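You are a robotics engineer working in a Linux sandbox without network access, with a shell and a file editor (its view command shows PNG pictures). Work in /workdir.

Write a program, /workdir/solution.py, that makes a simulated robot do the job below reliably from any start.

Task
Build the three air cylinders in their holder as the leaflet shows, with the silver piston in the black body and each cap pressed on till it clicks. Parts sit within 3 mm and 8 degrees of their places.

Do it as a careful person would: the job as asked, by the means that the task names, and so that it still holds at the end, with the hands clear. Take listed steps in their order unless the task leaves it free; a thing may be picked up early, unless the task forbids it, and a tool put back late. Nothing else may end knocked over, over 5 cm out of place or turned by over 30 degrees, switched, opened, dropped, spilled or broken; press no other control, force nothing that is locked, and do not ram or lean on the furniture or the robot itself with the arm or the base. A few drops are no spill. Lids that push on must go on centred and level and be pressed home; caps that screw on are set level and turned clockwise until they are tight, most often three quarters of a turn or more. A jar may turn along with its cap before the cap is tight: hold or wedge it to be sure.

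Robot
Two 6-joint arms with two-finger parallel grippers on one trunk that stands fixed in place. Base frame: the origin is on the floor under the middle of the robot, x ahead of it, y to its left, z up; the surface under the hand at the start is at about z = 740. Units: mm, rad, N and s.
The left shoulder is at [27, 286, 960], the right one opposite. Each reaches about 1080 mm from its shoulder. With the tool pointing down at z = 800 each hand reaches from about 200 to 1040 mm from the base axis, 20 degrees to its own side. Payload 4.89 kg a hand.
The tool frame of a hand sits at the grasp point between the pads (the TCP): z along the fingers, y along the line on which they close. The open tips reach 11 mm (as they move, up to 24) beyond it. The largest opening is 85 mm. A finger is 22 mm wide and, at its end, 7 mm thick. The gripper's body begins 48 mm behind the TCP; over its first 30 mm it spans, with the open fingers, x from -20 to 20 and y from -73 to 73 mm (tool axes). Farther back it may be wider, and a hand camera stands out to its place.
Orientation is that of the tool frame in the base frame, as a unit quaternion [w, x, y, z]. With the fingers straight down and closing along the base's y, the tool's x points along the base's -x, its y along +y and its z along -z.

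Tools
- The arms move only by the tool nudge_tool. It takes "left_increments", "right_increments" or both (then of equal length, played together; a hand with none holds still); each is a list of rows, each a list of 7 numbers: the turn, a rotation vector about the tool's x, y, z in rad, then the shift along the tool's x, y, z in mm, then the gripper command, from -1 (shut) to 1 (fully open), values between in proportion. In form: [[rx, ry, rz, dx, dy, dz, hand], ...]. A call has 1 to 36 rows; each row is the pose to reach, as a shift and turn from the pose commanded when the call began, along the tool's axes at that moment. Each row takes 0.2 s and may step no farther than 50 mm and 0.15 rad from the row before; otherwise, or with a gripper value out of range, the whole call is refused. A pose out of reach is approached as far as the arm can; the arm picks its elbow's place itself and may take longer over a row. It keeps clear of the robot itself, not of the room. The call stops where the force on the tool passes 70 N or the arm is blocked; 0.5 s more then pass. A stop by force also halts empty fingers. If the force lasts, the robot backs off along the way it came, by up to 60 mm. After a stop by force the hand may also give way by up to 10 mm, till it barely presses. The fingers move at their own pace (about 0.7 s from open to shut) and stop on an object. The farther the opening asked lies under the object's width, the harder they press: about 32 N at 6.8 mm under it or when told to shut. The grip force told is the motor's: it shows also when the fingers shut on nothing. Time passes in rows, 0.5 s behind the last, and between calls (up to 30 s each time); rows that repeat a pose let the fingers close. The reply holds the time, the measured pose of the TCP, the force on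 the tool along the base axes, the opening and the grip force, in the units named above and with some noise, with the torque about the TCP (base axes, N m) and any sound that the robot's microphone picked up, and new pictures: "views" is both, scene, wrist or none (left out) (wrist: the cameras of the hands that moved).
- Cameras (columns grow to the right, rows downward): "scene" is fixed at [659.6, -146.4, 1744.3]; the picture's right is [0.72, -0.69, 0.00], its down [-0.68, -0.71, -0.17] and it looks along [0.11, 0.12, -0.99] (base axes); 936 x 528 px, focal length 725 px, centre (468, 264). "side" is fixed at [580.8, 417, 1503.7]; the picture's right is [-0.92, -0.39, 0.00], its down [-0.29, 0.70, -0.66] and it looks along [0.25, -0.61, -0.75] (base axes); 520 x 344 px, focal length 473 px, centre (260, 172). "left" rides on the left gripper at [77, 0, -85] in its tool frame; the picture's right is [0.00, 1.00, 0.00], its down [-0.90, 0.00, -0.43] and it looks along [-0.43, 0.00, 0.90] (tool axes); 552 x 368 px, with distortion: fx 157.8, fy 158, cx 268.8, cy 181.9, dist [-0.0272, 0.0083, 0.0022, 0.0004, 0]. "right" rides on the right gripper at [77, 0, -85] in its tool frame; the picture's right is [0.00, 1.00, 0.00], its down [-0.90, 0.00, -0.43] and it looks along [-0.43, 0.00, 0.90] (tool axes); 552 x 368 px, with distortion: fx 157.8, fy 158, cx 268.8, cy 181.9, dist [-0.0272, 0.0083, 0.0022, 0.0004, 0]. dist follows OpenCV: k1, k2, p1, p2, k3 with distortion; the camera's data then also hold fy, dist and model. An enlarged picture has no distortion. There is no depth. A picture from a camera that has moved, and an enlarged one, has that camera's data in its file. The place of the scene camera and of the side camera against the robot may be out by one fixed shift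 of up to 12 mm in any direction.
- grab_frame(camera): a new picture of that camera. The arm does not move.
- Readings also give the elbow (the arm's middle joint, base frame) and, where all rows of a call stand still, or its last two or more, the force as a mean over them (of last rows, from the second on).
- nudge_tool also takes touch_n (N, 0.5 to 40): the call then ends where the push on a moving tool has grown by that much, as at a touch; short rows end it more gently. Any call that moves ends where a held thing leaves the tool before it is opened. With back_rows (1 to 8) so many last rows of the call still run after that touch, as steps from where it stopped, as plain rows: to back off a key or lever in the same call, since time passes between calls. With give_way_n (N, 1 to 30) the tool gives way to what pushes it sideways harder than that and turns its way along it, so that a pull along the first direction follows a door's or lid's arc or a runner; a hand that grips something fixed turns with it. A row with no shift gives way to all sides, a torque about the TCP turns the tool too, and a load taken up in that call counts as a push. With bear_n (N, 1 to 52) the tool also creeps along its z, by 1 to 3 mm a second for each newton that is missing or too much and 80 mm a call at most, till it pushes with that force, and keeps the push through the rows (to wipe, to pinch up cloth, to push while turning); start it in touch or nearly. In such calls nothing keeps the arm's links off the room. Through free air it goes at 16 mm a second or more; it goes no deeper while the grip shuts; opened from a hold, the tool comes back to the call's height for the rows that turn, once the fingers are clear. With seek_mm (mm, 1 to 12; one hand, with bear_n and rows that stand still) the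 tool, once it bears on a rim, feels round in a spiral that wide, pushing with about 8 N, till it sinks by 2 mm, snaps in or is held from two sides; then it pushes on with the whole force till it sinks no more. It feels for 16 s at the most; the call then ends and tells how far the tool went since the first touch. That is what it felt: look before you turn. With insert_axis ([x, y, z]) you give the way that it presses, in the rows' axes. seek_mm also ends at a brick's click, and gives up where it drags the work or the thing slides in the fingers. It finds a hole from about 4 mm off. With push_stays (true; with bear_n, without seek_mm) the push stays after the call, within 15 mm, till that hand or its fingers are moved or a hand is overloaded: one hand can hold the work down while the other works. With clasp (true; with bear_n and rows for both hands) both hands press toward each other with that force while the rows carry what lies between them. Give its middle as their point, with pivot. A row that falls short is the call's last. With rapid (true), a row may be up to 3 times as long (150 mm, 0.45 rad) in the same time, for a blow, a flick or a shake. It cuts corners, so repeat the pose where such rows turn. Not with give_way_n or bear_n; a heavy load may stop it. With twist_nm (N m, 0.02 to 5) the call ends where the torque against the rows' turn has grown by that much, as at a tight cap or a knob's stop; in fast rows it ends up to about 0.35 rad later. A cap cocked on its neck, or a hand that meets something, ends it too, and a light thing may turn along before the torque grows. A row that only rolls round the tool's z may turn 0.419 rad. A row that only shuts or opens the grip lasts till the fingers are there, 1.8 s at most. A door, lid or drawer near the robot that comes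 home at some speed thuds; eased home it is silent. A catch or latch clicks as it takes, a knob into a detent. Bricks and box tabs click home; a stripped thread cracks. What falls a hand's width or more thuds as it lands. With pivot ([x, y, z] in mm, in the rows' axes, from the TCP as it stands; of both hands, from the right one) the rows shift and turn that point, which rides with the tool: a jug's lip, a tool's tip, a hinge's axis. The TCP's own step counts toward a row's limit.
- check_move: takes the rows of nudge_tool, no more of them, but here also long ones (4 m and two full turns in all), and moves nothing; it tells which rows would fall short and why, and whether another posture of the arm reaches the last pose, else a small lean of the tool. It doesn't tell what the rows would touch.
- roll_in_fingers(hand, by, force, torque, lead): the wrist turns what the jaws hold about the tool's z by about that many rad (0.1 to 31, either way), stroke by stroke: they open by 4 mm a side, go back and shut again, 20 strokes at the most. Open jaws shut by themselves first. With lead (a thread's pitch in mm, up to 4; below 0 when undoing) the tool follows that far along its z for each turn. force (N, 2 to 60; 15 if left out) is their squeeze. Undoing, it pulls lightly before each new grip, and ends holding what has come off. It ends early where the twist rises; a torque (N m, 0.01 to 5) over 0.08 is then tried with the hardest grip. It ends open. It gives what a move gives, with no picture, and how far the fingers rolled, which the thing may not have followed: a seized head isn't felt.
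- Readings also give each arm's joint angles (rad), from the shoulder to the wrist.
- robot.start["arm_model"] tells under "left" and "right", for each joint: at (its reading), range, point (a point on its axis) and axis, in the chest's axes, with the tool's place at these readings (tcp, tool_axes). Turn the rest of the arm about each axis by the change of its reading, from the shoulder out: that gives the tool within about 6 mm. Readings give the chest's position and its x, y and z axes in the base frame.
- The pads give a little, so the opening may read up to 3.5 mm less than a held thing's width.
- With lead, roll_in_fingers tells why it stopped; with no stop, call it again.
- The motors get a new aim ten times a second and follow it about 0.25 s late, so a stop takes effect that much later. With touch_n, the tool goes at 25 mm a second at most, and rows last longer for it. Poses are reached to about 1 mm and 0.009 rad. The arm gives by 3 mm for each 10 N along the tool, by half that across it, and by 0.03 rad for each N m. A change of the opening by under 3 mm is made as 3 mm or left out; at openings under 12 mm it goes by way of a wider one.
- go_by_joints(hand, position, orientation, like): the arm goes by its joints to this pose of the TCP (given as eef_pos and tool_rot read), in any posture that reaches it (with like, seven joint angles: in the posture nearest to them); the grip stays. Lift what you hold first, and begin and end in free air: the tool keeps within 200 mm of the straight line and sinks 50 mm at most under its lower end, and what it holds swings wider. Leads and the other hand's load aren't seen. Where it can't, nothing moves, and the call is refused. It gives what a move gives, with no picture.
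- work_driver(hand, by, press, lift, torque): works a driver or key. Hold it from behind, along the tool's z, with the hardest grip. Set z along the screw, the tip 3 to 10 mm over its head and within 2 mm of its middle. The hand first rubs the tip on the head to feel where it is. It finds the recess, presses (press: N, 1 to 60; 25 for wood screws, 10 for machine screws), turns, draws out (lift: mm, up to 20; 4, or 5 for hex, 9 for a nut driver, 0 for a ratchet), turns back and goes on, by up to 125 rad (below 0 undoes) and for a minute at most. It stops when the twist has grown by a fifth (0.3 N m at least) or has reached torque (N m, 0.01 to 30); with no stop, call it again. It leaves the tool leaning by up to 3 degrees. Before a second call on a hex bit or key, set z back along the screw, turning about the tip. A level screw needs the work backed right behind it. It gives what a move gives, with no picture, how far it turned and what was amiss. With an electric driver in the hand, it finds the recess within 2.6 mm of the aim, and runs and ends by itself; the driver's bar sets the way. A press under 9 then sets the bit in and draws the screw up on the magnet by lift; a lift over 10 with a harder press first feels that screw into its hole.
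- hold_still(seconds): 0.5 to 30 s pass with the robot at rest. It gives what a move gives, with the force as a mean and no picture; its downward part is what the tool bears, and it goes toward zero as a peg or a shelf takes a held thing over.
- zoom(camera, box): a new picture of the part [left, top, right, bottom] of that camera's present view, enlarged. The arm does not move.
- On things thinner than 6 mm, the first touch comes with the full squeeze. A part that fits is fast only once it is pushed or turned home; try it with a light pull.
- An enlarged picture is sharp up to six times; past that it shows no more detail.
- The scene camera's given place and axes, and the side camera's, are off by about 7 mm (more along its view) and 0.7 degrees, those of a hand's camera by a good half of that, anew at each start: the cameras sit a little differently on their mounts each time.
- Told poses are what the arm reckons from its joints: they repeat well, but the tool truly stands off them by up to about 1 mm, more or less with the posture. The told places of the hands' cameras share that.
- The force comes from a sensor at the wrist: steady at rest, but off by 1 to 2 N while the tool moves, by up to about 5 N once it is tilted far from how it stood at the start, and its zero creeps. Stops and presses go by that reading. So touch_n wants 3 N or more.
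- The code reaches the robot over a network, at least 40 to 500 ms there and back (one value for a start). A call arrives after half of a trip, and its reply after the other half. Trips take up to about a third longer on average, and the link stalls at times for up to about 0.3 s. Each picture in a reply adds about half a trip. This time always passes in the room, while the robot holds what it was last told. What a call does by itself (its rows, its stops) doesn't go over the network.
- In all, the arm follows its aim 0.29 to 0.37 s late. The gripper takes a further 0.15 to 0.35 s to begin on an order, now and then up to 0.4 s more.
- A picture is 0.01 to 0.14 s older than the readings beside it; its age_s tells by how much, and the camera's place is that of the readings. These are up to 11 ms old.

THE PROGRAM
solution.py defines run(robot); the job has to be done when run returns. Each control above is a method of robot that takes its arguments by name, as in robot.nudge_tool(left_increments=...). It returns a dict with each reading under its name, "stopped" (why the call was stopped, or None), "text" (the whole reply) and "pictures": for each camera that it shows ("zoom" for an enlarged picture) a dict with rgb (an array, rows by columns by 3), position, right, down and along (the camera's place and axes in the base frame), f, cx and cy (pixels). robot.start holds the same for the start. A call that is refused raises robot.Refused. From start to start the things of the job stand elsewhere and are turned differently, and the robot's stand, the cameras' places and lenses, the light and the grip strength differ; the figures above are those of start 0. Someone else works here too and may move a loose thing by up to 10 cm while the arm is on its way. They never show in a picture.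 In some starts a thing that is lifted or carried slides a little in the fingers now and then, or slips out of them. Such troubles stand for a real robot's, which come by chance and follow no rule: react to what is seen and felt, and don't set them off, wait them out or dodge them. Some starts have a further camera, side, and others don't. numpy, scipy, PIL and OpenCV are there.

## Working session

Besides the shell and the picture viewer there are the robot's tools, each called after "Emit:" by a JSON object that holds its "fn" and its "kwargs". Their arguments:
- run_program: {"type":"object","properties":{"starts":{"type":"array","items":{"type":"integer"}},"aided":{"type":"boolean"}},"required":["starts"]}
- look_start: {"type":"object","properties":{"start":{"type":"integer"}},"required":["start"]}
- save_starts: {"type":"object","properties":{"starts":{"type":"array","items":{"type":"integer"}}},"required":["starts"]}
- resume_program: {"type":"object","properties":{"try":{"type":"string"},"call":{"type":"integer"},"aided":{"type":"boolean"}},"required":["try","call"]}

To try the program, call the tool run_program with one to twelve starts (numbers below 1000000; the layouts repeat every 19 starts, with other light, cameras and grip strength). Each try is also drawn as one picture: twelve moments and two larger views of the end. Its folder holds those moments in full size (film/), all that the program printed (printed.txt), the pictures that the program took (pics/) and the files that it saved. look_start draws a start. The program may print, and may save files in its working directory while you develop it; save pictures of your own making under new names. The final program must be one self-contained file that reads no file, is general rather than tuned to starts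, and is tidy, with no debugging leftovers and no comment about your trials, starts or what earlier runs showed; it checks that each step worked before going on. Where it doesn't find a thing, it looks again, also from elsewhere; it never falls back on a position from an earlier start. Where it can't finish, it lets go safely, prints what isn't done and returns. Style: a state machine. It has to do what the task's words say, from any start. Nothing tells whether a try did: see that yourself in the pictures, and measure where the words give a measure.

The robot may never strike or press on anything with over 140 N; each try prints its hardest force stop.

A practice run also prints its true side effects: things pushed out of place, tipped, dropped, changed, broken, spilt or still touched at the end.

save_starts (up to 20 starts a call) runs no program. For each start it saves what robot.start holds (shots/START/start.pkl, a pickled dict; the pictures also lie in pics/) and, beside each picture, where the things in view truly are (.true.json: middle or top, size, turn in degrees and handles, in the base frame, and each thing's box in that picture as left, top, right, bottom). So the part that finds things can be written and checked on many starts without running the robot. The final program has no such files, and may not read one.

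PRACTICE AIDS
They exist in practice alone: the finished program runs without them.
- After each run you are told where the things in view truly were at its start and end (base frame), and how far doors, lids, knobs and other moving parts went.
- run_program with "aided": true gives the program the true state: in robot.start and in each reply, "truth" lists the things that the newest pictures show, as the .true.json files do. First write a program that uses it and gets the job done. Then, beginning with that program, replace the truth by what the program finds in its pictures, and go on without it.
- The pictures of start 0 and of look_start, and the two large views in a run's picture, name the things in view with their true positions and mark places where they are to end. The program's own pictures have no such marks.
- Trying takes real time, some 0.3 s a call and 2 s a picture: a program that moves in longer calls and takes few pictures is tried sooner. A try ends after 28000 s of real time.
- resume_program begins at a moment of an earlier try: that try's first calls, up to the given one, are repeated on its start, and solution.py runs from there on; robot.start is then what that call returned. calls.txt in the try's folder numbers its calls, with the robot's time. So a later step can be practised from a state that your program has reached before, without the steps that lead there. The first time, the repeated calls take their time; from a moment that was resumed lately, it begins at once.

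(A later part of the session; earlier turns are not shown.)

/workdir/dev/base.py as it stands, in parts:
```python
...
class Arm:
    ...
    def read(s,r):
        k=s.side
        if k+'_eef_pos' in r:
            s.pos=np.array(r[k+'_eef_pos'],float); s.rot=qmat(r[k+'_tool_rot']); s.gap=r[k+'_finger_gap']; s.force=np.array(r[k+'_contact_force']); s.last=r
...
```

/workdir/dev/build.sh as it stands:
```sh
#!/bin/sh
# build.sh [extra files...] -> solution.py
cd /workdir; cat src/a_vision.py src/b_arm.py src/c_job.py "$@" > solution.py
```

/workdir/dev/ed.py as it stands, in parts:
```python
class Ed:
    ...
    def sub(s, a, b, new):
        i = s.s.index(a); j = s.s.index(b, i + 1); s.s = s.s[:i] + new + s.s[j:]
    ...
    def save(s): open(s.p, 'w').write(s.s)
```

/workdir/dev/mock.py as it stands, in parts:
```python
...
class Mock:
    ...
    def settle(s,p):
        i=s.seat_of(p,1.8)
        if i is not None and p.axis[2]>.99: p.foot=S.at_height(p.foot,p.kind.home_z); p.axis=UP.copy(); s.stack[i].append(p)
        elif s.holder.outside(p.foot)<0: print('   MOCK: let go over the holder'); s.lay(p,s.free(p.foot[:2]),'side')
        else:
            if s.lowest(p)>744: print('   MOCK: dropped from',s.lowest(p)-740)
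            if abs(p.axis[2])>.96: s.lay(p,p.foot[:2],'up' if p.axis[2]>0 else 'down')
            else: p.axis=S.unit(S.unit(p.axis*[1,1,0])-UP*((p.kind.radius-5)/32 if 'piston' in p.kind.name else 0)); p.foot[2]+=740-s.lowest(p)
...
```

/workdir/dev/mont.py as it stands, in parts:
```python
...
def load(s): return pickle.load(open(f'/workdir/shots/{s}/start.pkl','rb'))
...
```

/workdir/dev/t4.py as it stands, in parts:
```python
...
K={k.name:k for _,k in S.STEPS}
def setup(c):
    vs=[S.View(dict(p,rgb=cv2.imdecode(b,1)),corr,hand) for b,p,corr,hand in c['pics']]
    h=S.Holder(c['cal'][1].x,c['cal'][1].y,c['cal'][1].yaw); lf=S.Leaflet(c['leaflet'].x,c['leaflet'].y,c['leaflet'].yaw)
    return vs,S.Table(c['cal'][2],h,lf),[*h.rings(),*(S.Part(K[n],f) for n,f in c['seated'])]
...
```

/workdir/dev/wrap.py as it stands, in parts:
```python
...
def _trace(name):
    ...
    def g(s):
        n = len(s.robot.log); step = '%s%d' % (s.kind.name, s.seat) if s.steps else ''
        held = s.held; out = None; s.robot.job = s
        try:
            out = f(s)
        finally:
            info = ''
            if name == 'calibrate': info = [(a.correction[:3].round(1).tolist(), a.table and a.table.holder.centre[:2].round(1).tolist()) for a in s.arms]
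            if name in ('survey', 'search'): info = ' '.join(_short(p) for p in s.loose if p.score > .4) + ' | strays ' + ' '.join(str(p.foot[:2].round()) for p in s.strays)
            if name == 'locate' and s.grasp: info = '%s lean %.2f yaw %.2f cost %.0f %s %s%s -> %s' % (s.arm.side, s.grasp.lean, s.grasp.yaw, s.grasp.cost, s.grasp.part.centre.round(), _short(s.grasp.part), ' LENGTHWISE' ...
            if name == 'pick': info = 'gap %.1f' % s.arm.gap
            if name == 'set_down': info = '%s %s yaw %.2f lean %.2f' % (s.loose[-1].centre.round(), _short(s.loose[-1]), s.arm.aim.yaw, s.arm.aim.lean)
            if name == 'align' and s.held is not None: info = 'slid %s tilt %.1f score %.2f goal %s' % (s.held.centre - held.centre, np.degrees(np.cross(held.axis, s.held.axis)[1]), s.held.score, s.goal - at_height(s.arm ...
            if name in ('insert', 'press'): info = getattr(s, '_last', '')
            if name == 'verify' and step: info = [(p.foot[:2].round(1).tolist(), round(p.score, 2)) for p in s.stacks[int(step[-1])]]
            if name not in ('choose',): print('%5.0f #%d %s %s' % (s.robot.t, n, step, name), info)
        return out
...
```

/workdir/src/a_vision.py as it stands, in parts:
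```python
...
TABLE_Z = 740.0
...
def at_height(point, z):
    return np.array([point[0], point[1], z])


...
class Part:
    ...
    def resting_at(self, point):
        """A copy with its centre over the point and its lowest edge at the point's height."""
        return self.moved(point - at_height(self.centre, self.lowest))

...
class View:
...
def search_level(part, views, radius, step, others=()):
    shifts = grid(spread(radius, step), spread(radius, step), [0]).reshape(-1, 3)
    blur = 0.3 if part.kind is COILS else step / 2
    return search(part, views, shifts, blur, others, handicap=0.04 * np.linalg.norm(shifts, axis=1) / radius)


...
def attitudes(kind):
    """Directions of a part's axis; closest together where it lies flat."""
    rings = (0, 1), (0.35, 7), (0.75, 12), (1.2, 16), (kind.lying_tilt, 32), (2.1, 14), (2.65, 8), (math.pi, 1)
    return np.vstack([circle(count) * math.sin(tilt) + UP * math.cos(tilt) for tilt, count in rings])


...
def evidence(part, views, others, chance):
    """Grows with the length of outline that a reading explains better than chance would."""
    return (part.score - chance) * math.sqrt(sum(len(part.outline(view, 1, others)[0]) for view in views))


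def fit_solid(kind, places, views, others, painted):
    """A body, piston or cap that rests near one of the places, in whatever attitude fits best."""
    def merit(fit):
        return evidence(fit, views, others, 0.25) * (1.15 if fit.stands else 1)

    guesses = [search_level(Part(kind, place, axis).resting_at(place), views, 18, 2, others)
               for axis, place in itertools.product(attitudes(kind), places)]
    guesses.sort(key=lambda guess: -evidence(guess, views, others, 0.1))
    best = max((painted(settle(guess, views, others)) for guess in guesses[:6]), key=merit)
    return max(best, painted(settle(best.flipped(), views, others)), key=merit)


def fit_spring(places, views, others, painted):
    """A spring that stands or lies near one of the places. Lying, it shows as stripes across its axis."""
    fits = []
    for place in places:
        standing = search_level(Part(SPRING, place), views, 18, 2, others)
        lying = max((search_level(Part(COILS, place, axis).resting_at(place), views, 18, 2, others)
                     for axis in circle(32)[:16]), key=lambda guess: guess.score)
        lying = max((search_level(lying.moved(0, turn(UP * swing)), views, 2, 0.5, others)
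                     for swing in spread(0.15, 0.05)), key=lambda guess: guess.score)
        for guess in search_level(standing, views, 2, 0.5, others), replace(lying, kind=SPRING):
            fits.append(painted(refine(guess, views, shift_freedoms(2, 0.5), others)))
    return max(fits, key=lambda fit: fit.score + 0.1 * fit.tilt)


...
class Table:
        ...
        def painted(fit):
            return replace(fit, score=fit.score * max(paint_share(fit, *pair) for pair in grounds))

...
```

```bash
cd /workdir/dev && cat t3.py && cat t4.py && cat logs.py && cat ed.py && cat bad.sh tr.sh
```

```text
"""every LOCATE in the logs that had a true part of that kind in the middle of its views"""
from logs import *
import solution as S, pickle, time
K={k.name:k for _,k in S.STEPS}
def word(k): return {'cap':'cap','spring':'spring'}.get(k) or k.replace(' body',' cylinder body')
def cases(runs):
    out=[]
    for run in runs:
        g=Log(run).calibrate(S); seen=[]
        for t in g.T:
            if t['state']!='locate' or len(g.shots(t))<2: continue
            ks=g.shots(t)[:2]; vs=[g.view(k) for k in ks]
            rays=[v.axes@S.unit([(276-v.middle[0])/v.focal,(184-v.middle[1])/v.focal,1]) for v in vs]
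            spot=np.mean([v.position+r*(752-v.position[2])/r[2] for v,r in zip(vs,rays)],0)
            tr=[x for k in ks for x in g.truth(k)]
            near=[x for x in tr if word(t['kind']) in x['name'] and np.linalg.norm(np.array(x['centre'])[:2]-spot[:2])<18 and not (abs(x['centre'][0]-840)<3 and x['tilt']<3)]
            seated=[S.Part(K[n],S.at_height(x['centre'],x['foot_top_z'][0])) for x in {str(x):x for x in tr}.values() for n in K if word(n) in x['name'] and abs(x['centre'][0]-840)<3 and x['tilt']<3 and g.holder.outside(np.array(x['centre']))<0]
            key=near and (t['kind'],tuple(np.round(np.array(near[0]['centre'])/6)))
            if not near or seen.count(key)>=2: continue
            seen.append(key)
            for v in vs: v.tensors={}
            out.append(dict(run=run,n=t['n'],kind=t['kind'],spot=spot,truth=near[0],pics=[(cv2.imencode('.png',v.rgb)[1],{a:b for a,b in g.pic(k).items() if a!='rgb'},g.cal[g.L[k][1]['camera']][0],v.hand) for k,v in zip(ks,vs)],cal=g.cal[g.L[ks[0]][1]['camera']],leaflet=g.leaflet,seated=[(p.kind.name,p.foot) for p in seated]))
    return out
if __name__=='__main__':
    runs=sys.argv[2:]; c=cases(runs); pickle.dump(c,open('/workdir/out/%s.pkl'%sys.argv[1],'wb')); print(len(c),sum(x['truth']['tilt']>3 for x in c))
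from logs import *
import solution as S, pickle, time
from multiprocessing import Pool
K={k.name:k for _,k in S.STEPS}
def setup(c):
    vs=[S.View(dict(p,rgb=cv2.imdecode(b,1)),corr,hand) for b,p,corr,hand in c['pics']]
    h=S.Holder(c['cal'][1].x,c['cal'][1].y,c['cal'][1].yaw); lf=S.Leaflet(c['leaflet'].x,c['leaflet'].y,c['leaflet'].yaw)
    return vs,S.Table(c['cal'][2],h,lf),[*h.rings(),*(S.Part(K[n],f) for n,f in c['seated'])]
def one(c):
    cv2.setNumThreads(1)
    vs,T,others=setup(c); t0=time.time(); rng=np.random.default_rng(c['n'])
    spot=np.array(c['truth']['centre'])+np.r_[rng.uniform(-8,8,2),0]
    p=T.part_at(K[c['kind']],spot,vs,others); tr=c['truth']; tilt=np.degrees(p.tilt); tt=tr['tilt']
    if c['kind']=='spring': tilt,tt=min(tilt,180-tilt),min(tt,180-tt)
    err=np.linalg.norm(p.centre-tr['centre']); bad=err>2.5 or abs(tilt-tt)>6
    im=np.hstack([cv2.resize(draw(v,[p],k=2,label='%s %d'%(c['run'][-2:],c['n']))[128:608,312:792],(260,260),interpolation=cv2.INTER_AREA) for v in vs])
    return bad,tt,'%s %s #%d %-13s true %3d got %3.0f err %.1f score %.2f  %.1fs'%('BAD' if bad else '   ',c['run'][-2:],c['n'],c['kind'],tt,tilt,err,p.score,time.time()-t0),im,p.score,c['kind']
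if __name__=='__main__':
    C=[c for n in sys.argv[1].split(',') for c in pickle.load(open('/workdir/out/%s.pkl'%n,'rb'))]
    if len(sys.argv)>2: C=[c for c in C if eval(sys.argv[2])]
    with Pool(2) as P: R=P.map(one,C)
    for r in R:
        if r[0] or r[1]>3: print(r[2])
    for k in K: print(k,sorted(round(r[4],2) for r in R if r[5]==k and r[1]<=3)[:5])
    sheet([r[3] for r in R if r[0] or r[1]>3][:36],'fits',3,520)
import pickle, cv2, numpy as np, sys, re
sys.path[:0] = ['/workdir', '/workdir/dev']
from scipy.spatial.transform import Rotation as Rot
from pics import sheet, draw
class Log:
    def __init__(s, run):
        s.run = run; s.L = pickle.load(open('/workdir/runs/%s/log.pkl' % run, 'rb')); s.cal = {}
        s.T = []
        for l in open('/workdir/runs/%s/printed.txt' % run):
            m = re.match(r'\s*(\d+) #(\d+) (.*?)(\d?) (find_holder|calibrate|survey|search|locate|pick|set_down|align|insert|press|verify|recover|skip|finish)(.*)', l)
            if m: s.T.append(dict(n=int(m[2]), kind=m[3], seat=int(m[4] or 0), state=m[5], info=m[6].strip()))
        for a, b in zip(s.T, s.T[1:] + [dict(n=len(s.L))]): a['end'] = b['n']
    def pic(s, k):
        p = dict(next(iter(s.L[k][2]['pictures'].values()))); p['rgb'] = cv2.imdecode(p['rgb'], 1); return p
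    def shots(s, t): return [k for k in range(t['n'], t['end']) if s.L[k][0] in ('zoom', 'grab_frame')]
    def hand(s, k, side):
        while side + '_eef_pos' not in s.L[k][2]: k -= 1
        r = s.L[k][2]; q = r[side + '_tool_rot']
        return np.array(r[side + '_eef_pos']), Rot.from_quat([*q[1:], q[0]]).as_matrix(), r[side + '_finger_gap']
    def calibrate(s, S):
        v = S.View(s.pic(s.shots(s.T[0])[0])); s.scene_holder, _ = S.find_holder(v, S.WORK_AREA.mean(0), np.ptp(S.WORK_AREA, axis=0) / 2 - 70, 2, S.spread(0.5, 0.035))
        leaflet = S.find_leaflet(v, s.scene_holder); ks = s.shots(s.T[1])
        for side in ('left', 'right'):
            views = [S.View(s.pic(k), np.zeros(6), s.hand(k, side)) for k in ks if s.L[k][1]['camera'] == side]
            c, h = S.refine_camera(views, S.find_holder(views[0], s.scene_holder.centre[:2], (45, 45), 1, [s.scene_holder.yaw])[0])
            s.cal[side] = (c, h, np.median([S.table_hue(v, h) for v in views], 0))
        s.holder = h; s.shift = h.centre - s.scene_holder.centre
        s.leaflet = S.replace(leaflet, x=leaflet.x + s.shift[0], y=leaflet.y + s.shift[1]); s.S = S
        return s
    def view(s, k):
        S = s.S; side = s.L[k][1]['camera']
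        if side == 'scene':
            v = S.View(s.pic(k)); v.correct(np.r_[s.shift @ v.told_axes, 0, 0, 0]); return v
        return S.View(s.pic(k), s.cal[side][0], s.hand(k, side))
    def table(s, k):
        c, h, hue = s.cal[s.L[k][1]['camera']]; return s.S.Table(hue, h, s.leaflet)
    def truth(s, k): return s.L[k][2].get('truth') or []
class Ed:
    def __init__(s, p): s.p = '/workdir/src/' + p; s.s = open(s.p).read()
    def sub(s, a, b, new):
        i = s.s.index(a); j = s.s.index(b, i + 1); s.s = s.s[:i] + new + s.s[j:]
    def rep(s, a, b):
        assert s.s.count(a) == 1, (a, s.s.count(a)); s.s = s.s.replace(a, b)
    def save(s): open(s.p, 'w').write(s.s)
#!/bin/sh
sh /workdir/dev/tr.sh $1 ${2:-165} | grep -v -E "insert off|pick gap|recover $|injected|snap|press off| survey | align slid .* score (0.9|1\.)" | grep -v -E " locate .* lean 0.[0-3].* cost 1?[0-9] \[.*\] ...:(0.[89]|1\.).*PICK" | awk '/ search /{n++; if(n>1) next} !/ search /{n=0} /truth/{if(p!~/locate/) next} /verify/{if($0!~/, 0\.[0-7][0-9]?\)\]$/) next} {print; p=$0}' | sed -E 's/\.0([],)])/\1/g'
#!/bin/sh
# tr.sh RUN [width] -> compact trace
sed -E "s/\"(left|right) joints allow[^\"]*\",? ?//; s/; the commanded pose is now the measured one//; s/,? ?'stops so far: [0-9]*'//" /workdir/runs/$1/printed.txt | grep -v -E "#[0-9]+ \[\]$" | cut -c1-${2:-170}
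```

```bash
cd /workdir && cut -c1-230 runs/008_start34/printed.txt | head -150
```

```text
    5 #1 red body0 find_holder 
   44 #4 red body0 calibrate [([1.1, -1.7, -5.2], [839.9, -60.5]), ([4.3, 2.2, 2.1], [839.9, -59.6])]
   48 #25 red body0 survey rbo:0.93 bbo:0.91 cca:0.87 sbo:0.86 cca:0.85 cca:0.84 bpi:0.79 bpi:0.77 ssp:0.83 spi:0.78 ssp:0.71 ssp:0.71 | strays 
   80 #38 red body0 locate right lean 0.00 yaw -0.14 cost 2 [733.  84. 753.] rbo:0.96 -> PICK
   94 #42 red body0 pick gap 39.5
      INJECT drop of red body row 7 near [840.  10. 844.] lean -0.0
Setback in align: injected
  101 #48 red body0 recover 
  101 #52 red body0 verify [([0.6, -0.7], 0.96)]
  106 #53 black body1 locate right lean 0.00 yaw 0.30 cost 0 [777. -95. 752.] bbo:0.90 -> PICK
  122 #57 black body1 pick gap 39.5
  124 #61 black body1 align slid [-0.36  0.67  0.23] tilt -0.0 score 0.88 goal [ 0.11  0.02 -0.17]
  135 #63 black body1 insert off [  0.05   0.72 750.01]
  135 #68 black body1 verify [([0.1, 0.7], 0.92)]
  140 #69 silver body2 locate right lean 0.15 yaw 0.19 cost 10 [901. -10. 753.] sbo:0.85 -> PICK
  158 #73 silver body2 pick gap 39.5
  161 #77 silver body2 align slid [-0.11  0.77  0.53] tilt 0.0 score 0.89 goal [ 0.11 -0.03  0.07]
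      #79 ['stopped in row 3 (right hand): the held thing left the tool; the commanded pose is now the measured one']
  163 #79 silver body2 insert off [  0.05   0.72 750.01]
Setback in insert: the silver body is not in the fingers
  167 #80 silver body2 recover 
  167 #84 silver body2 verify [([-0.3, -0.1], 0.94)]
  173 #85 black piston0 locate right lean 0.00 yaw 0.45 cost 0 [ 696. -114.  760.] bpi:0.96 -> PICK
  184 #89 black piston0 pick gap 9.9
      INJECT drop of black piston row 6 near [768. -52. 857.] lean -0.0
Setback in align: injected
  191 #95 black piston0 recover 
  195 #98 black piston0 survey cca:0.88 cca:0.85 cca:0.84 bpi:0.77 bpi:0.77 ssp:0.82 spi:0.79 ssp:0.73 ssp:0.71 | strays [760. -73.] [ 801. -109.] [876. -13.]
  219 #111 black piston0 locate right lean 0.00 yaw 0.18 cost 0 [ 858. -271.  760.] bpi:0.94 -> PICK
      truth [([759.0, -63.0, 760.0], 0, 30.0), ([859.0, -272.0, 760.0], 0, 81.0)]
  230 #115 black piston0 pick gap 9.9
  234 #119 black piston0 align slid [-0.28  0.55  0.01] tilt -0.1 score 0.95 goal [ 0.44 -0.84  0.08]
  245 #121 black piston0 insert off [  0.2   -0.18 753.8 ]
  245 #126 black piston0 verify [([0.7, -0.7], 0.96), ([0.6, -0.7], 0.87)]
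  257 #127 silver piston1 locate left lean 0.10 yaw -0.17 cost 6 [976. 259. 761.] spi:0.81 -> PICK
  268 #132 silver piston1 pick gap 9.9
      INJECT drop of silver piston row 7 near [922. 137. 858.] lean 0.1
Setback in align: injected
  276 #138 silver piston1 recover 
  280 #141 silver piston1 survey cca:0.89 cca:0.85 cca:0.84 bpi:0.76 ssp:0.82 ssp:0.73 ssp:0.72 | strays [761. -73.] [ 801. -108.] [876. -13.] [933. 109.]
  302 #154 silver piston1 locate left lean -1.00 yaw -2.74 cost 58 [939. 111. 747.] spi/96:0.72 LENGTHWISE -> PICK
      truth [([939.0, 112.0, 747.0], 95, 60.0)]
  317 #158 silver piston1 pick gap 40.3
  329 #163 silver piston1 set_down [730.  30. 748.] spi/90:0.70 yaw -0.53 lean 0.00
  334 #168 silver piston1 locate left lean -0.80 yaw 0.99 cost 14 [730.  31. 746.] spi/96:0.71 -> PICK
      truth [([730.0, 31.0, 747.0], 95, -38.0)]
  347 #172 silver piston1 pick gap 9.6
      #176 ['stopped in row 18 (left hand): the held thing left the tool; the commanded pose is now the measured one']
  351 #176 silver piston1 set_down [972. 124. 760.] spi:0.32 yaw -0.35 lean 0.69
Setback in set_down: stopped in row 18 (left hand): the held thing left the tool; the commanded pose is now the measured one
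  355 #177 silver piston1 recover 
  358 #180 silver piston1 survey cca:0.88 cca:0.86 cca:0.84 bpi:0.77 ssp:0.81 ssp:0.73 ssp:0.72 ssp:0.49 | strays [760. -73.] [779.  12.] [ 801. -108.] [876. -13.]
  382 #193 silver piston1 locate right lean 0.00 yaw 0.33 cost 3 [760. -73. 750.] uth:0.00 -> CHOOSE
      truth [([784.0, 17.0, 747.0], 95, -126.0)]
  391 #197 silver piston1 locate right lean -0.20 yaw -0.53 cost 87 [784.  17. 746.] spi/97:0.72 -> PICK
      truth [([784.0, 17.0, 747.0], 95, -126.0)]
  402 #201 silver piston1 pick gap 21.6
Setback in pick: the fingers met something on their way to the silver piston
  404 #204 silver piston1 recover 
  408 #205 silver piston1 survey cca:0.88 cca:0.85 cca:0.84 bpi:0.78 ssp:0.82 ssp:0.75 ssp:0.70 ssp:0.46 | strays [760. -73.] [779.  12.] [ 801. -109.] [876. -13.]
  432 #218 silver piston1 locate right lean 0.00 yaw 0.33 cost 1 [760. -73. 750.] uth:0.00 -> CHOOSE
      truth [([784.0, 17.0, 747.0], 95, -126.0)]
  439 #222 silver piston1 locate right lean 0.30 yaw 2.61 cost 72 [784.  17. 746.] spi/97:0.77 -> PICK
      truth [([784.0, 17.0, 747.0], 95, -126.0)]
  453 #226 silver piston1 pick gap 9.6
      #230 ['stopped in row 4 (right hand): the held thing left the tool; the commanded pose is now the measured one']
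  455 #230 silver piston1 set_down [589.  60. 760.] bpi:0.31 yaw 2.61 lean 0.30
Setback in set_down: stopped in row 4 (right hand): the held thing left the tool; the commanded pose is now the measured one
  458 #231 silver piston1 recover 
  464 #234 silver piston1 survey cca:0.88 cca:0.84 cca:0.83 bpi:0.77 ssp:0.82 ssp:0.73 ssp:0.73 | strays [752.  18.] [760. -73.] [ 802. -108.] [876. -13.]
  486 #248 silver piston1 locate right lean 0.00 yaw -0.39 cost 42 [758.  25. 747.] spi/96:0.68 -> PICK
      truth [([758.0, 24.0, 747.0], 95, -143.0)]
  499 #252 silver piston1 pick gap 9.9
  510 #256 silver piston1 set_down [ 670. -180.  747.] spi/95:0.70 yaw 0.38 lean 0.02
  514 #260 silver piston1 locate right lean -0.80 yaw 0.37 cost 11 [ 670. -179.  747.] spi/96:0.78 -> PICK
      truth [([670.0, -179.0, 747.0], 95, -93.0)]
  526 #264 silver piston1 pick gap 9.6
  537 #268 silver piston1 set_down [ 670. -180.  760.] spi:0.70 yaw 0.38 lean 0.88
  542 #272 silver piston1 locate right lean 0.00 yaw 0.38 cost 0 [ 669. -179.  760.] spi:0.92 -> PICK
      truth [([669.0, -180.0, 760.0], 0, 11.0)]
  554 #276 silver piston1 pick gap 9.6
  557 #280 silver piston1 align slid [-0.01  0.81  0.54] tilt -0.2 score 0.80 goal [0.2  0.84 0.1 ]
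  569 #282 silver piston1 insert off [  0.74  -0.9  755.46]
  569 #288 silver piston1 verify [([0.8, 0.1], 0.93), ([1.4, 0.2], 0.81)]
  573 #289 black piston2 locate right lean 0.00 yaw 0.47 cost 0 [759. -63. 760.] bpi:0.96 -> PICK
  584 #293 black piston2 pick gap 9.9
      INJECT drop of black piston row 1 near [759. -62. 834.] lean 0.0
Setback in align: injected
  591 #299 black piston2 recover 
  594 #302 black piston2 survey cca:0.89 cca:0.85 cca:0.83 bpi:0.78 ssp:0.84 ssp:0.71 ssp:0.71 | strays [759. -72.] [ 801. -109.] [876. -13.]
  613 #315 black piston2 locate right lean 0.00 yaw 0.08 cost 1 [759. -62. 760.] bpi:0.95 -> PICK
      truth [([759.0, -63.0, 760.0], 0, 36.0), ([841.0, 9.0, 774.0], 0, 100.0)]
  624 #319 black piston2 pick gap 9.9
  627 #323 black piston2 align slid [-0.38  0.79 -0.04] tilt -0.1 score 0.95 goal [-0.11  0.    0.13]
  638 #325 black piston2 insert off [ -0.08  -0.53 753.87]
  638 #330 black piston2 verify [([-0.6, -0.3], 0.88), ([-0.7, -0.6], 0.78)]
  644 #331 spring0 locate right lean 0.00 yaw 0.73 cost 0 [658. 114. 748.] ssp:1.06 -> PICK
  651 #335 spring0 pick gap 14.3
      INJECT drop of spring row 7 near [772.  49. 838.] lean 0.0
Setback in align: injected
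  666 #341 spring0 recover 
  671 #349 spring0 survey cca:0.89 cca:0.85 cca:0.84 ssp:0.83 ssp:0.74 ssp:0.74 | strays [772.  41.] [ 801. -109.] [876. -13.]
  689 #362 spring0 locate right lean 0.00 yaw -0.12 cost 1 [ 891. -189.  749.] ssp:1.08 -> PICK
      truth [([773.0, 47.0, 748.0], 0, -21.0), ([890.0, -90.0, 748.0], 0, -113.0), ([891.0, -189.0, 748.0], 0, -111.0)]
  697 #366 spring0 pick gap 14.3
  701 #370 spring0 align slid [0.17 0.22 0.28] tilt -0.0 score 1.02 goal [ 0.44 -0.69  0.19]
  712 #372 spring0 insert off [  0.32   0.34 768.32]
  712 #377 spring0 verify [([0.7, -0.7], 0.94), ([0.7, -0.5], 0.7), ([0.3, -0.7], 1.12)]
  717 #378 spring1 locate right lean 0.00 yaw -0.01 cost 5 [890. -90. 748.] ssp:1.03 -> PICK
  726 #382 spring1 pick gap 14.3
  729 #386 spring1 align slid [-0.18  0.02 -0.2 ] tilt 0.0 score 0.89 goal [1.9  0.24 0.16]
  740 #388 spring1 insert off [  0.12   0.15 770.57]
  740 #393 spring1 verify [([0.8, 0.2], 0.94), ([1.2, 0.4], 0.89), ([1.6, 0.2], 1.08)]
  745 #394 spring2 locate right lean 0.00 yaw 0.58 cost 0 [773.  48. 748.] ssp:1.06 -> PICK
  752 #398 spring2 pick gap 14.8
  755 #402 spring2 align slid [0.15 0.16 0.24] tilt -0.0 score 1.03 goal [-0.24 -0.51 -0.01]
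  769 #404 spring2 insert off [  0.69   0.22 768.86]
  769 #411 spring2 verify [([-0.7, 0.1], 0.93), ([-0.5, 0.0], 0.75), ([0.1, 0.2], 1.11)]
  775 #412 cap0 locate right lean 0.00 yaw 0.68 cost 0 [645.  57. 747.] cca:0.97 -> PICK
  786 #416 cap0 pick gap 40.0
      INJECT drop of cap row 3 near [670.  51. 836.] lean 0.0
Setback in align: injected
  794 #422 cap0 recover 
  798 #425 cap0 survey cca:0.90 cca:0.85 cca:0.84 | strays [695.  24.] [ 801. -109.] [876. -13.]
  811 #438 cap0 locate right lean 0.00 yaw 0.34 cost 0 [ 763. -171.  747.] cca:0.97 -> PICK
      truth [([763.0, -172.0, 747.0], 0, -174.0), ([781.0, -277.0, 747.0], 0, -58.0), ([695.0, 41.0, 747.0], 0, 131.0)]
  823 #442 cap0 pick gap 38.7
  826 #446 cap0 align slid [-0.28  0.57  0.1 ] tilt 0.1 score 0.94 goal [3.45 0.57 0.18]
  833 #448 cap0 insert off [  0.24   0.48 786.35]
  834 #451 cap0 align slid [-0.06 -0.12  0.11] tilt 0.1 score 0.95 goal [ 0.68 -0.65  0.06]
  842 #453 cap0 insert off [  0.11   0.42 771.55]
      #456 ['heard: snap']
  848 #456 cap0 press off [  0.11   0.42 771.55]
  848 #459 cap0 verify [([1.3, 0.3], 0.96), ([1.0, -0.1], 0.83), ([0.3, -0.7], 1.12), ([1.1, 0.2], 0.96)]
  853 #460 cap1 locate right lean 0.00 yaw 0.20 cost 0 [ 781. -276.  747.] cca:0.97 -> PICK
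  865 #464 cap1 pick gap 39.3
  869 #468 cap1 align slid [-0.15  0.62  0.23] tilt 0.0 score 0.92 goal [ 1.25  0.36 -0.05]
  876 #470 cap1 insert off [  0.06  -0.02 771.87]
      #473 ['heard: snap']
  883 #473 cap1 press off [  0.06  -0.02 771.87]
  883 #476 cap1 verify [([0.5, 0.9], 0.96), ([0.3, 1.0], 0.93), ([1.6, 0.2], 1.08), ([0.3, 0.9], 0.98)]
  888 #477 cap2 locate right lean 0.00 yaw 0.63 cost 0 [695.  42. 747.] cca:0.97 -> PICK
  899 #481 cap2 pick gap 39.5
      INJECT drop of cap row 3 near [711.  23. 837.] lean 0.0
Setback in align: injected
  906 #487 cap2 recover 
  910 #490 cap2 survey cca:0.75 | strays [693.  51.] [ 801. -108.] [879. -12.]
  923 #503 cap2 locate right lean 0.60 yaw 0.60 cost 50 [682.  73. 747.] cca/179:0.90 -> PICK
      truth [([841.0, 10.0, 779.0], 0, -166.0), ([840.0, -60.0, 779.0], 0, -46.0), ([682.0, 72.0, 747.0], 180, -78.0)]
  938 #507 cap2 pick gap 39.5
```

```bash
cd /workdir/dev && python - <<'E'
s=open('wrap.py').read()
s=s.replace("if name == 'set_down': info =","if name == 'set_down' and out is not None: info =")
open('wrap.py','w').write(s)
E
sh build.sh; python t3.py c8 008_start30 008_start31 008_start34 && python t4.py c7,c8 > ../out/t4.txt; cat ../out/t4.txt | cut -c1-100
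```

```text
72 17
    30 #88 black body    true 180 got 180 err 1.3 score 0.90  3.8s
    30 #100 black body    true  90 got  91 err 1.1 score 0.83  3.3s
    30 #229 black piston  true  99 got  99 err 1.0 score 0.78  3.6s
    30 #257 black piston  true  99 got  98 err 1.0 score 0.77  3.6s
    30 #499 spring        true  90 got  90 err 1.0 score 0.68  0.6s
    30 #541 spring        true  90 got  90 err 2.2 score 0.63  0.5s
    30 #569 spring        true  90 got  90 err 0.7 score 0.76  0.5s
    30 #623 spring        true  90 got  90 err 2.1 score 0.66  0.5s
    30 #768 cap           true 180 got 179 err 1.5 score 0.90  3.2s
    30 #780 cap           true  90 got  90 err 0.4 score 0.83  3.1s
    31 #207 black piston  true  99 got 100 err 1.7 score 0.77  3.0s
    31 #270 silver piston true  69 got  69 err 1.5 score 0.70  6.3s
    31 #396 black piston  true  99 got  99 err 1.1 score 0.73  3.6s
    31 #408 black piston  true  99 got 100 err 1.7 score 0.78  3.7s
BAD 31 #637 spring        true   0 got   0 err 17.4 score 0.78  0.6s
    31 #783 cap           true  11 got  12 err 1.0 score 0.95  10.1s
    33 #180 black piston  true  99 got  99 err 1.4 score 0.76  1.7s
    33 #445 cap           true 180 got 179 err 1.3 score 0.89  10.2s
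    33 #457 cap           true  90 got  90 err 1.5 score 0.83  5.6s
BAD 33 #621 cap           true  90 got  91 err 3.3 score 0.58  4.8s
    34 #69 red body      true  33 got  32 err 0.2 score 0.89  5.1s
    34 #198 silver piston true  95 got  96 err 0.7 score 0.73  1.9s
    34 #211 silver piston true  95 got  96 err 1.4 score 0.68  3.0s
    34 #269 black piston  true  99 got  99 err 0.5 score 0.74  3.2s
    34 #296 black piston  true  99 got  99 err 1.1 score 0.75  2.5s
    34 #319 black piston  true  99 got  99 err 1.0 score 0.76  3.4s
    34 #519 cap           true 180 got 179 err 0.9 score 0.90  3.1s
    34 #531 cap           true  90 got  91 err 0.3 score 0.84  4.5s
    35 #142 silver body   true 180 got 180 err 1.0 score 0.86  3.9s
    35 #155 silver body   true  90 got  91 err 0.6 score 0.88  2.7s
    35 #160 silver body   true  90 got  91 err 0.7 score 0.90  2.5s
    35 #189 silver body   true  90 got  91 err 0.8 score 0.85  3.9s
    35 #439 silver piston true  95 got  95 err 1.1 score 0.76  2.3s
    30 #88 black body    true 180 got 180 err 0.9 score 0.93  2.4s
    30 #102 black body    true  90 got  91 err 1.2 score 0.87  2.3s
    30 #209 black piston  true  99 got  99 err 0.7 score 0.77  3.5s
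    30 #221 black piston  true  99 got  99 err 0.9 score 0.83  3.0s
BAD 30 #444 cap           true 180 got   0 err 3.2 score 0.86  5.3s
    30 #474 cap           true 180 got 179 err 1.0 score 0.89  5.4s
    31 #170 black piston  true  99 got  97 err 1.6 score 0.71  3.1s
    31 #182 black piston  true  99 got  99 err 0.5 score 0.77  3.4s
    31 #248 silver piston true  95 got  96 err 1.5 score 0.73  2.7s
    34 #154 silver piston true  95 got  96 err 0.8 score 0.72  3.1s
    34 #168 silver piston true  95 got  97 err 1.0 score 0.71  2.9s
    34 #197 silver piston true  95 got  96 err 1.1 score 0.72  5.9s
    34 #222 silver piston true  95 got  97 err 0.8 score 0.77  2.9s
    34 #248 silver piston true  95 got  96 err 1.0 score 0.69  3.1s
    34 #260 silver piston true  95 got  95 err 0.8 score 0.77  2.0s
    34 #503 cap           true 180 got 179 err 0.7 score 0.91  5.7s
    34 #515 cap           true  90 got  90 err 0.4 score 0.82  5.9s
red body [0.94, 0.94, 0.94, 0.94, 0.95]
black body [0.83, 0.88, 0.88, 0.89, 0.9]
silver body [0.84, 0.85, 0.86, 0.87, 0.88]
black piston [0.93, 0.93, 0.94, 0.94, 0.94]
silver piston [0.8, 0.81, 0.84, 0.88, 0.89]
spring [0.78, 0.95, 0.95, 0.96, 0.97]
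cap [0.93, 0.93, 0.94, 0.94, 0.94]
```

```bash
cd /workdir && cut -c1-200 runs/008_start34/printed.txt | sed -n 150,175p; grep -n "cap" runs/008_start30/printed.txt | cut -c1-220 | tail -42
```

```text
  938 #507 cap2 pick gap 39.5
  949 #511 cap2 set_down [670.   0. 760.] cca/90:0.70 yaw -0.60 lean -0.96
  956 #515 cap2 locate right lean -0.80 yaw 2.55 cost 14 [671.   1. 760.] cca/90:0.82 -> PICK
      truth [([841.0, 10.0, 779.0], 0, -166.0), ([840.0, -60.0, 779.0], 0, -46.0), ([671.0, 1.0, 760.0], 90, -124.0)]
  969 #519 cap2 pick gap 38.7
      #523 ['stopped in row 6 (right hand): the held thing left the tool; the commanded pose is now the measured one']
wall 1773 cpu 287
Traceback (most recent call last):
  File "solution.py", line 1626, in g
    out = f(s)
  File "solution.py", line 1444, in set_down
    self.put_down()
    ~~~~~~~~~~~~~^^
  File "solution.py", line 1436, in put_down
    self.travel(pose.shifted(UP * 12))
    ~~~~~~~~~~~^^^^^^^^^^^^^^^^^^^^^^^
  File "solution.py", line 1115, in travel
    self.arm.move(start, *crossing, end, goal, step=step)
    ~~~~~~~~~~~~~^^^^^^^^^^^^^^^^^^^^^^^^^^^^^^^^^^^^^^^^
  File "solution.py", line 912, in move
    return self.play(poses + [goals[-1]], **options)
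           ~~~~~~~~~^^^^^^^^^^^^^^^^^^^^^^^^^^^^^^^^
  File "solution.py", line 895, in play
    raise Setback(reply["stopped"])
<run_path>.Setback: stopped in row 6 (right hand): the held thing left the tool; the commanded pose is now the measured one

100:  741 #397 cap0 locate right lean 0.00 yaw 0.67 cost 0 [720. 101. 747.] cca:0.94 -> PICK
101:  754 #401 cap0 pick gap 39.6
102:      INJECT drop of cap row 6 near [773.  16. 836.] lean -0.0
104:  762 #407 cap0 recover 
105:  766 #410 cap0 survey cca:0.95 cca:0.88 cca:0.77 | strays [774.  63.]
106:  782 #427 cap0 locate right lean 0.00 yaw 0.32 cost 0 [ 675. -219.  747.] cca:0.96 -> PICK
108:  796 #431 cap0 pick gap 40.0
109:  799 #435 cap0 align slid [-0.45 -0.21  0.21] tilt 0.1 score 0.94 goal [ 0.16 -0.66 -0.01]
110:  807 #437 cap0 insert off [  0.35   0.18 771.83]
112:  814 #440 cap0 press off [  0.35   0.18 771.83]
113:  814 #443 cap0 verify [([0.5, 0.2], 0.92), ([0.5, 0.5], 0.79), ([-0.2, -0.2], 1.13), ([0.5, 0.6], 0.96)]
114:  819 #444 cap1 locate right lean 0.00 yaw 0.60 cost 0 [780.  71. 744.] cca:0.83 -> PICK
115:  831 #448 cap1 pick gap 38.8
116:      INJECT drop of cap row 3 near [787.  45. 836.] lean -0.0
118:  839 #454 cap1 recover 
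119:  843 #457 cap1 survey cca:0.95 cca:0.75 | strays [782.  32.]
120:  860 #474 cap1 locate right lean 0.00 yaw 0.56 cost 0 [789.  41. 744.] cca:0.87 -> PICK
122:  874 #478 cap1 pick gap 39.6
123:  877 #482 cap1 align slid [-0.2  -0.09  0.5 ] tilt 0.0 score 0.86 goal [ 0.68  1.1  -0.09]
124:  885 #484 cap1 insert off [  0.21   0.01 772.15]
126:  891 #487 cap1 press off [  0.21   0.01 772.15]
128:  892 #490 cap1 recover 
129:  909 #492 cap1 press off [  0.21   0.01 772.15]
130:  909 #500 cap1 verify [([0.7, 0.3], 0.93), ([1.2, 0.5], 0.91), ([0.2, 1.1], 1.11), ([2.4, 0.3], 0.87)]
131:  909 #501 cap1 skip 
132:  915 #501 cap2 locate right lean 0.15 yaw 0.01 cost 9 [1006. -411.  748.] cca:0.94 -> PICK
133:  928 #505 cap2 pick gap 38.8
134:      INJECT drop of cap row 4 near [ 970. -375.  838.] lean 0.2
136:  936 #511 cap2 recover 
137:  940 #514 cap2 survey cca:0.97 | strays [ 966. -377.]
138:  957 #531 cap2 locate right lean 0.05 yaw 0.05 cost 3 [ 972. -373.  747.] cca:0.98 -> PICK
140:  967 #535 cap2 pick gap 39.6
141:  971 #539 cap2 align slid [-0.28 -0.05  0.24] tilt 0.1 score 0.93 goal [-0.    0.96  0.07]
142:  979 #541 cap2 insert off [  0.42  -0.04 771.91]
144:  986 #544 cap2 press off [  0.42  -0.04 771.91]
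145:  986 #547 cap2 verify [([0.9, 0.7], 0.91), ([0.1, 0.8], 0.87), ([0.3, 0.9], 1.1), ([0.6, 0.7], 0.97)]
147:Not done: cap of the middle cylinder.
```

```bash
cd /workdir/dev && cat > t5.py <<'E'
from t4 import *
def one(c):
    cv2.setNumThreads(1)
    vs,T,others=setup(c); k=K[c['kind']]; tr=c['truth']; out=[]
    for ax in (S.UP,-S.UP):
        p=S.Part(k,np.zeros(3),ax).resting_at(S.at_height(tr['centre'],740))
        p=S.settle(S.search_level(p,vs,6,1,others),vs,others)
        out.append((p.score,p.lowest-740,S.evidence(p,vs,others,.25)))
    return c['kind'],tr['tilt'],out
if __name__=='__main__':
    C=[c for n in ('c7','c8') for c in pickle.load(open('/workdir/out/%s.pkl'%n,'rb'))]
    C=[c for c in C if (c['kind']=='cap' or 'body' in c['kind']) and (c['truth']['tilt']<2 or c['truth']['tilt']>178) and c['truth']['foot_top_z'][0]<741]
    with Pool(2) as P: R=P.map(one,C)
    for k in ('cap','red body','black body','silver body'):
        for inv in (0,1):
            A=np.array([np.ravel(r[2]) for r in R if r[0]==k and (r[1]>90)==inv])
            if not len(A): continue
            print(k,inv,len(A))
            if inv: print(A.round(2))
            else: print(' min',A.min(0).round(2),'\n max',A.max(0).round(2),' ratio max',(A[:,5]/A[:,2]).max().round(2))
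E
python t5.py
```

```text
cap 0 30
 min [ 0.92 -1.15 14.48  0.46  1.76  5.11] 
 max [ 0.97 -0.28 15.81  0.69  2.92 11.07]  ratio max 0.73
cap 1 6
[[ 0.88 -3.59 13.46  0.9  -0.28 16.21]
 [ 0.88 -4.74 13.68  0.92 -0.86 16.71]
 [ 0.89 -4.46 13.7   0.9  -0.62 16.19]
 [ 0.89 -4.45 13.75  0.93 -0.82 16.98]
 [ 0.87 -3.62 13.29  0.92 -0.45 16.67]
 [ 0.87 -4.5  13.34  0.93 -0.87 17.04]]
red body 0 16
 min [ 0.94 -0.82 18.79  0.95 -0.48 14.32] 
 max [ 9.800e-01 -1.000e-02  2.001e+01  9.900e-01  3.700e-01  1.529e+01]  ratio max 0.78
black body 0 12
 min [ 0.87 -1.14 16.63  0.89 -0.73 12.99] 
 max [ 0.94 -0.12 18.38  0.94  0.17 14.26]  ratio max 0.8
black body 1 2
[[ 0.56 -0.38  8.39  0.92 -0.43 14.04]
 [ 0.59 -0.83  9.19  0.95 -0.82 14.55]]
silver body 0 10
 min [ 0.83 -0.67 15.65  0.82 -0.97 11.68] 
 max [ 0.93  0.28 18.62  0.93  0.43 14.06]  ratio max 0.79
silver body 1 1
[[ 0.42  1.46  4.65  0.86 -0.67 12.55]]
```

```bash
cd /workdir/dev && python - <<'E'
from ed import Ed
e=Ed('a_vision.py')
e.sub('''    def merit(fit):
        return evidence''','def fit_spring','''    def merit(fit):
        return evidence(fit, views, others, 0.25)

    guesses = [search_level(Part(kind, place, axis).resting_at(place), views, 18, 2, others)
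               for axis, place in itertools.product(attitudes(kind), places)]
    guesses.sort(key=lambda guess: -evidence(guess, views, others, 0.1))
    best = max((painted(settle(guess, views, others)) for guess in guesses[:6]),
               key=lambda fit: merit(fit) * (1.15 if fit.stands else 1))
    flipped = best.flipped().resting_at(at_height(best.centre, max(best.lowest, TABLE_Z)))
    return max(best, painted(settle(flipped, views, others)), key=merit)


''')
e.save()
E
sh build.sh; python t4.py c7,c8 > ../out/t4b.txt; grep -E "BAD|\[" ../out/t4b.txt | cut -c1-100; grep -E "true 180" ../out/t4b.txt;  python t4.py c7 "c['n'] in (637,621)"
```

```text
BAD 31 #637 spring        true   0 got   0 err 17.4 score 0.78  0.6s
BAD 33 #621 cap           true  90 got  91 err 3.3 score 0.58  4.5s
red body [0.94, 0.94, 0.94, 0.94, 0.95]
black body [0.83, 0.88, 0.88, 0.89, 0.9]
silver body [0.84, 0.85, 0.86, 0.87, 0.88]
black piston [0.93, 0.93, 0.94, 0.94, 0.94]
silver piston [0.8, 0.81, 0.84, 0.88, 0.89]
spring [0.78, 0.95, 0.95, 0.96, 0.97]
cap [0.93, 0.93, 0.94, 0.94, 0.94]
    30 #88 black body    true 180 got 180 err 1.3 score 0.90  4.3s
    30 #768 cap           true 180 got 179 err 1.5 score 0.90  5.3s
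    33 #445 cap           true 180 got 179 err 1.3 score 0.89  9.8s
    34 #519 cap           true 180 got 179 err 0.9 score 0.90  5.1s
    35 #142 silver body   true 180 got 180 err 1.0 score 0.86  4.4s
    30 #88 black body    true 180 got 180 err 0.9 score 0.93  3.9s
    30 #444 cap           true 180 got 179 err 0.7 score 0.86  5.7s
    30 #474 cap           true 180 got 179 err 1.0 score 0.89  5.5s
    34 #503 cap           true 180 got 179 err 0.7 score 0.91  5.4s
BAD 31 #637 spring        true   0 got   0 err 17.4 score 0.78  1.1s
BAD 33 #621 cap           true  90 got  91 err 3.3 score 0.58  6.1s
red body []
black body []
silver body []
black piston []
silver piston []
spring [0.78, 1.0]
cap []
```

View /workdir/out/fits.png

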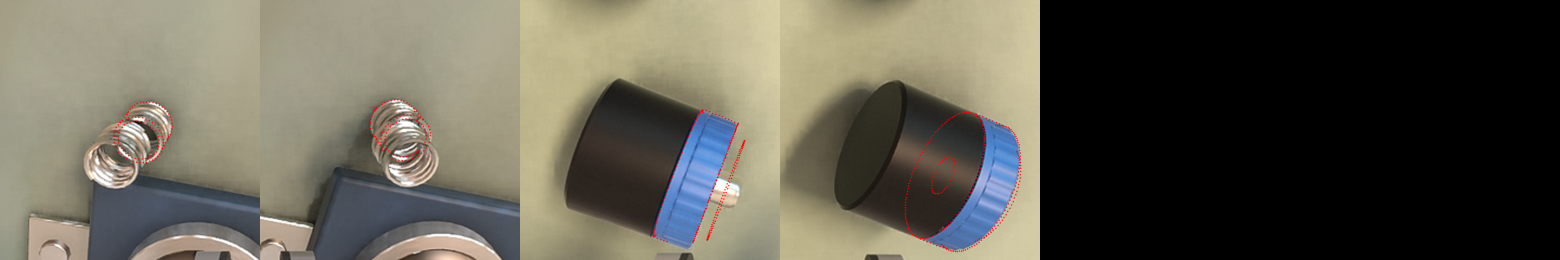

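```bash
cd /workdir && sh dev/build.sh dev/wrap.py && python -c "import solution"
```

```text
(no output)
```

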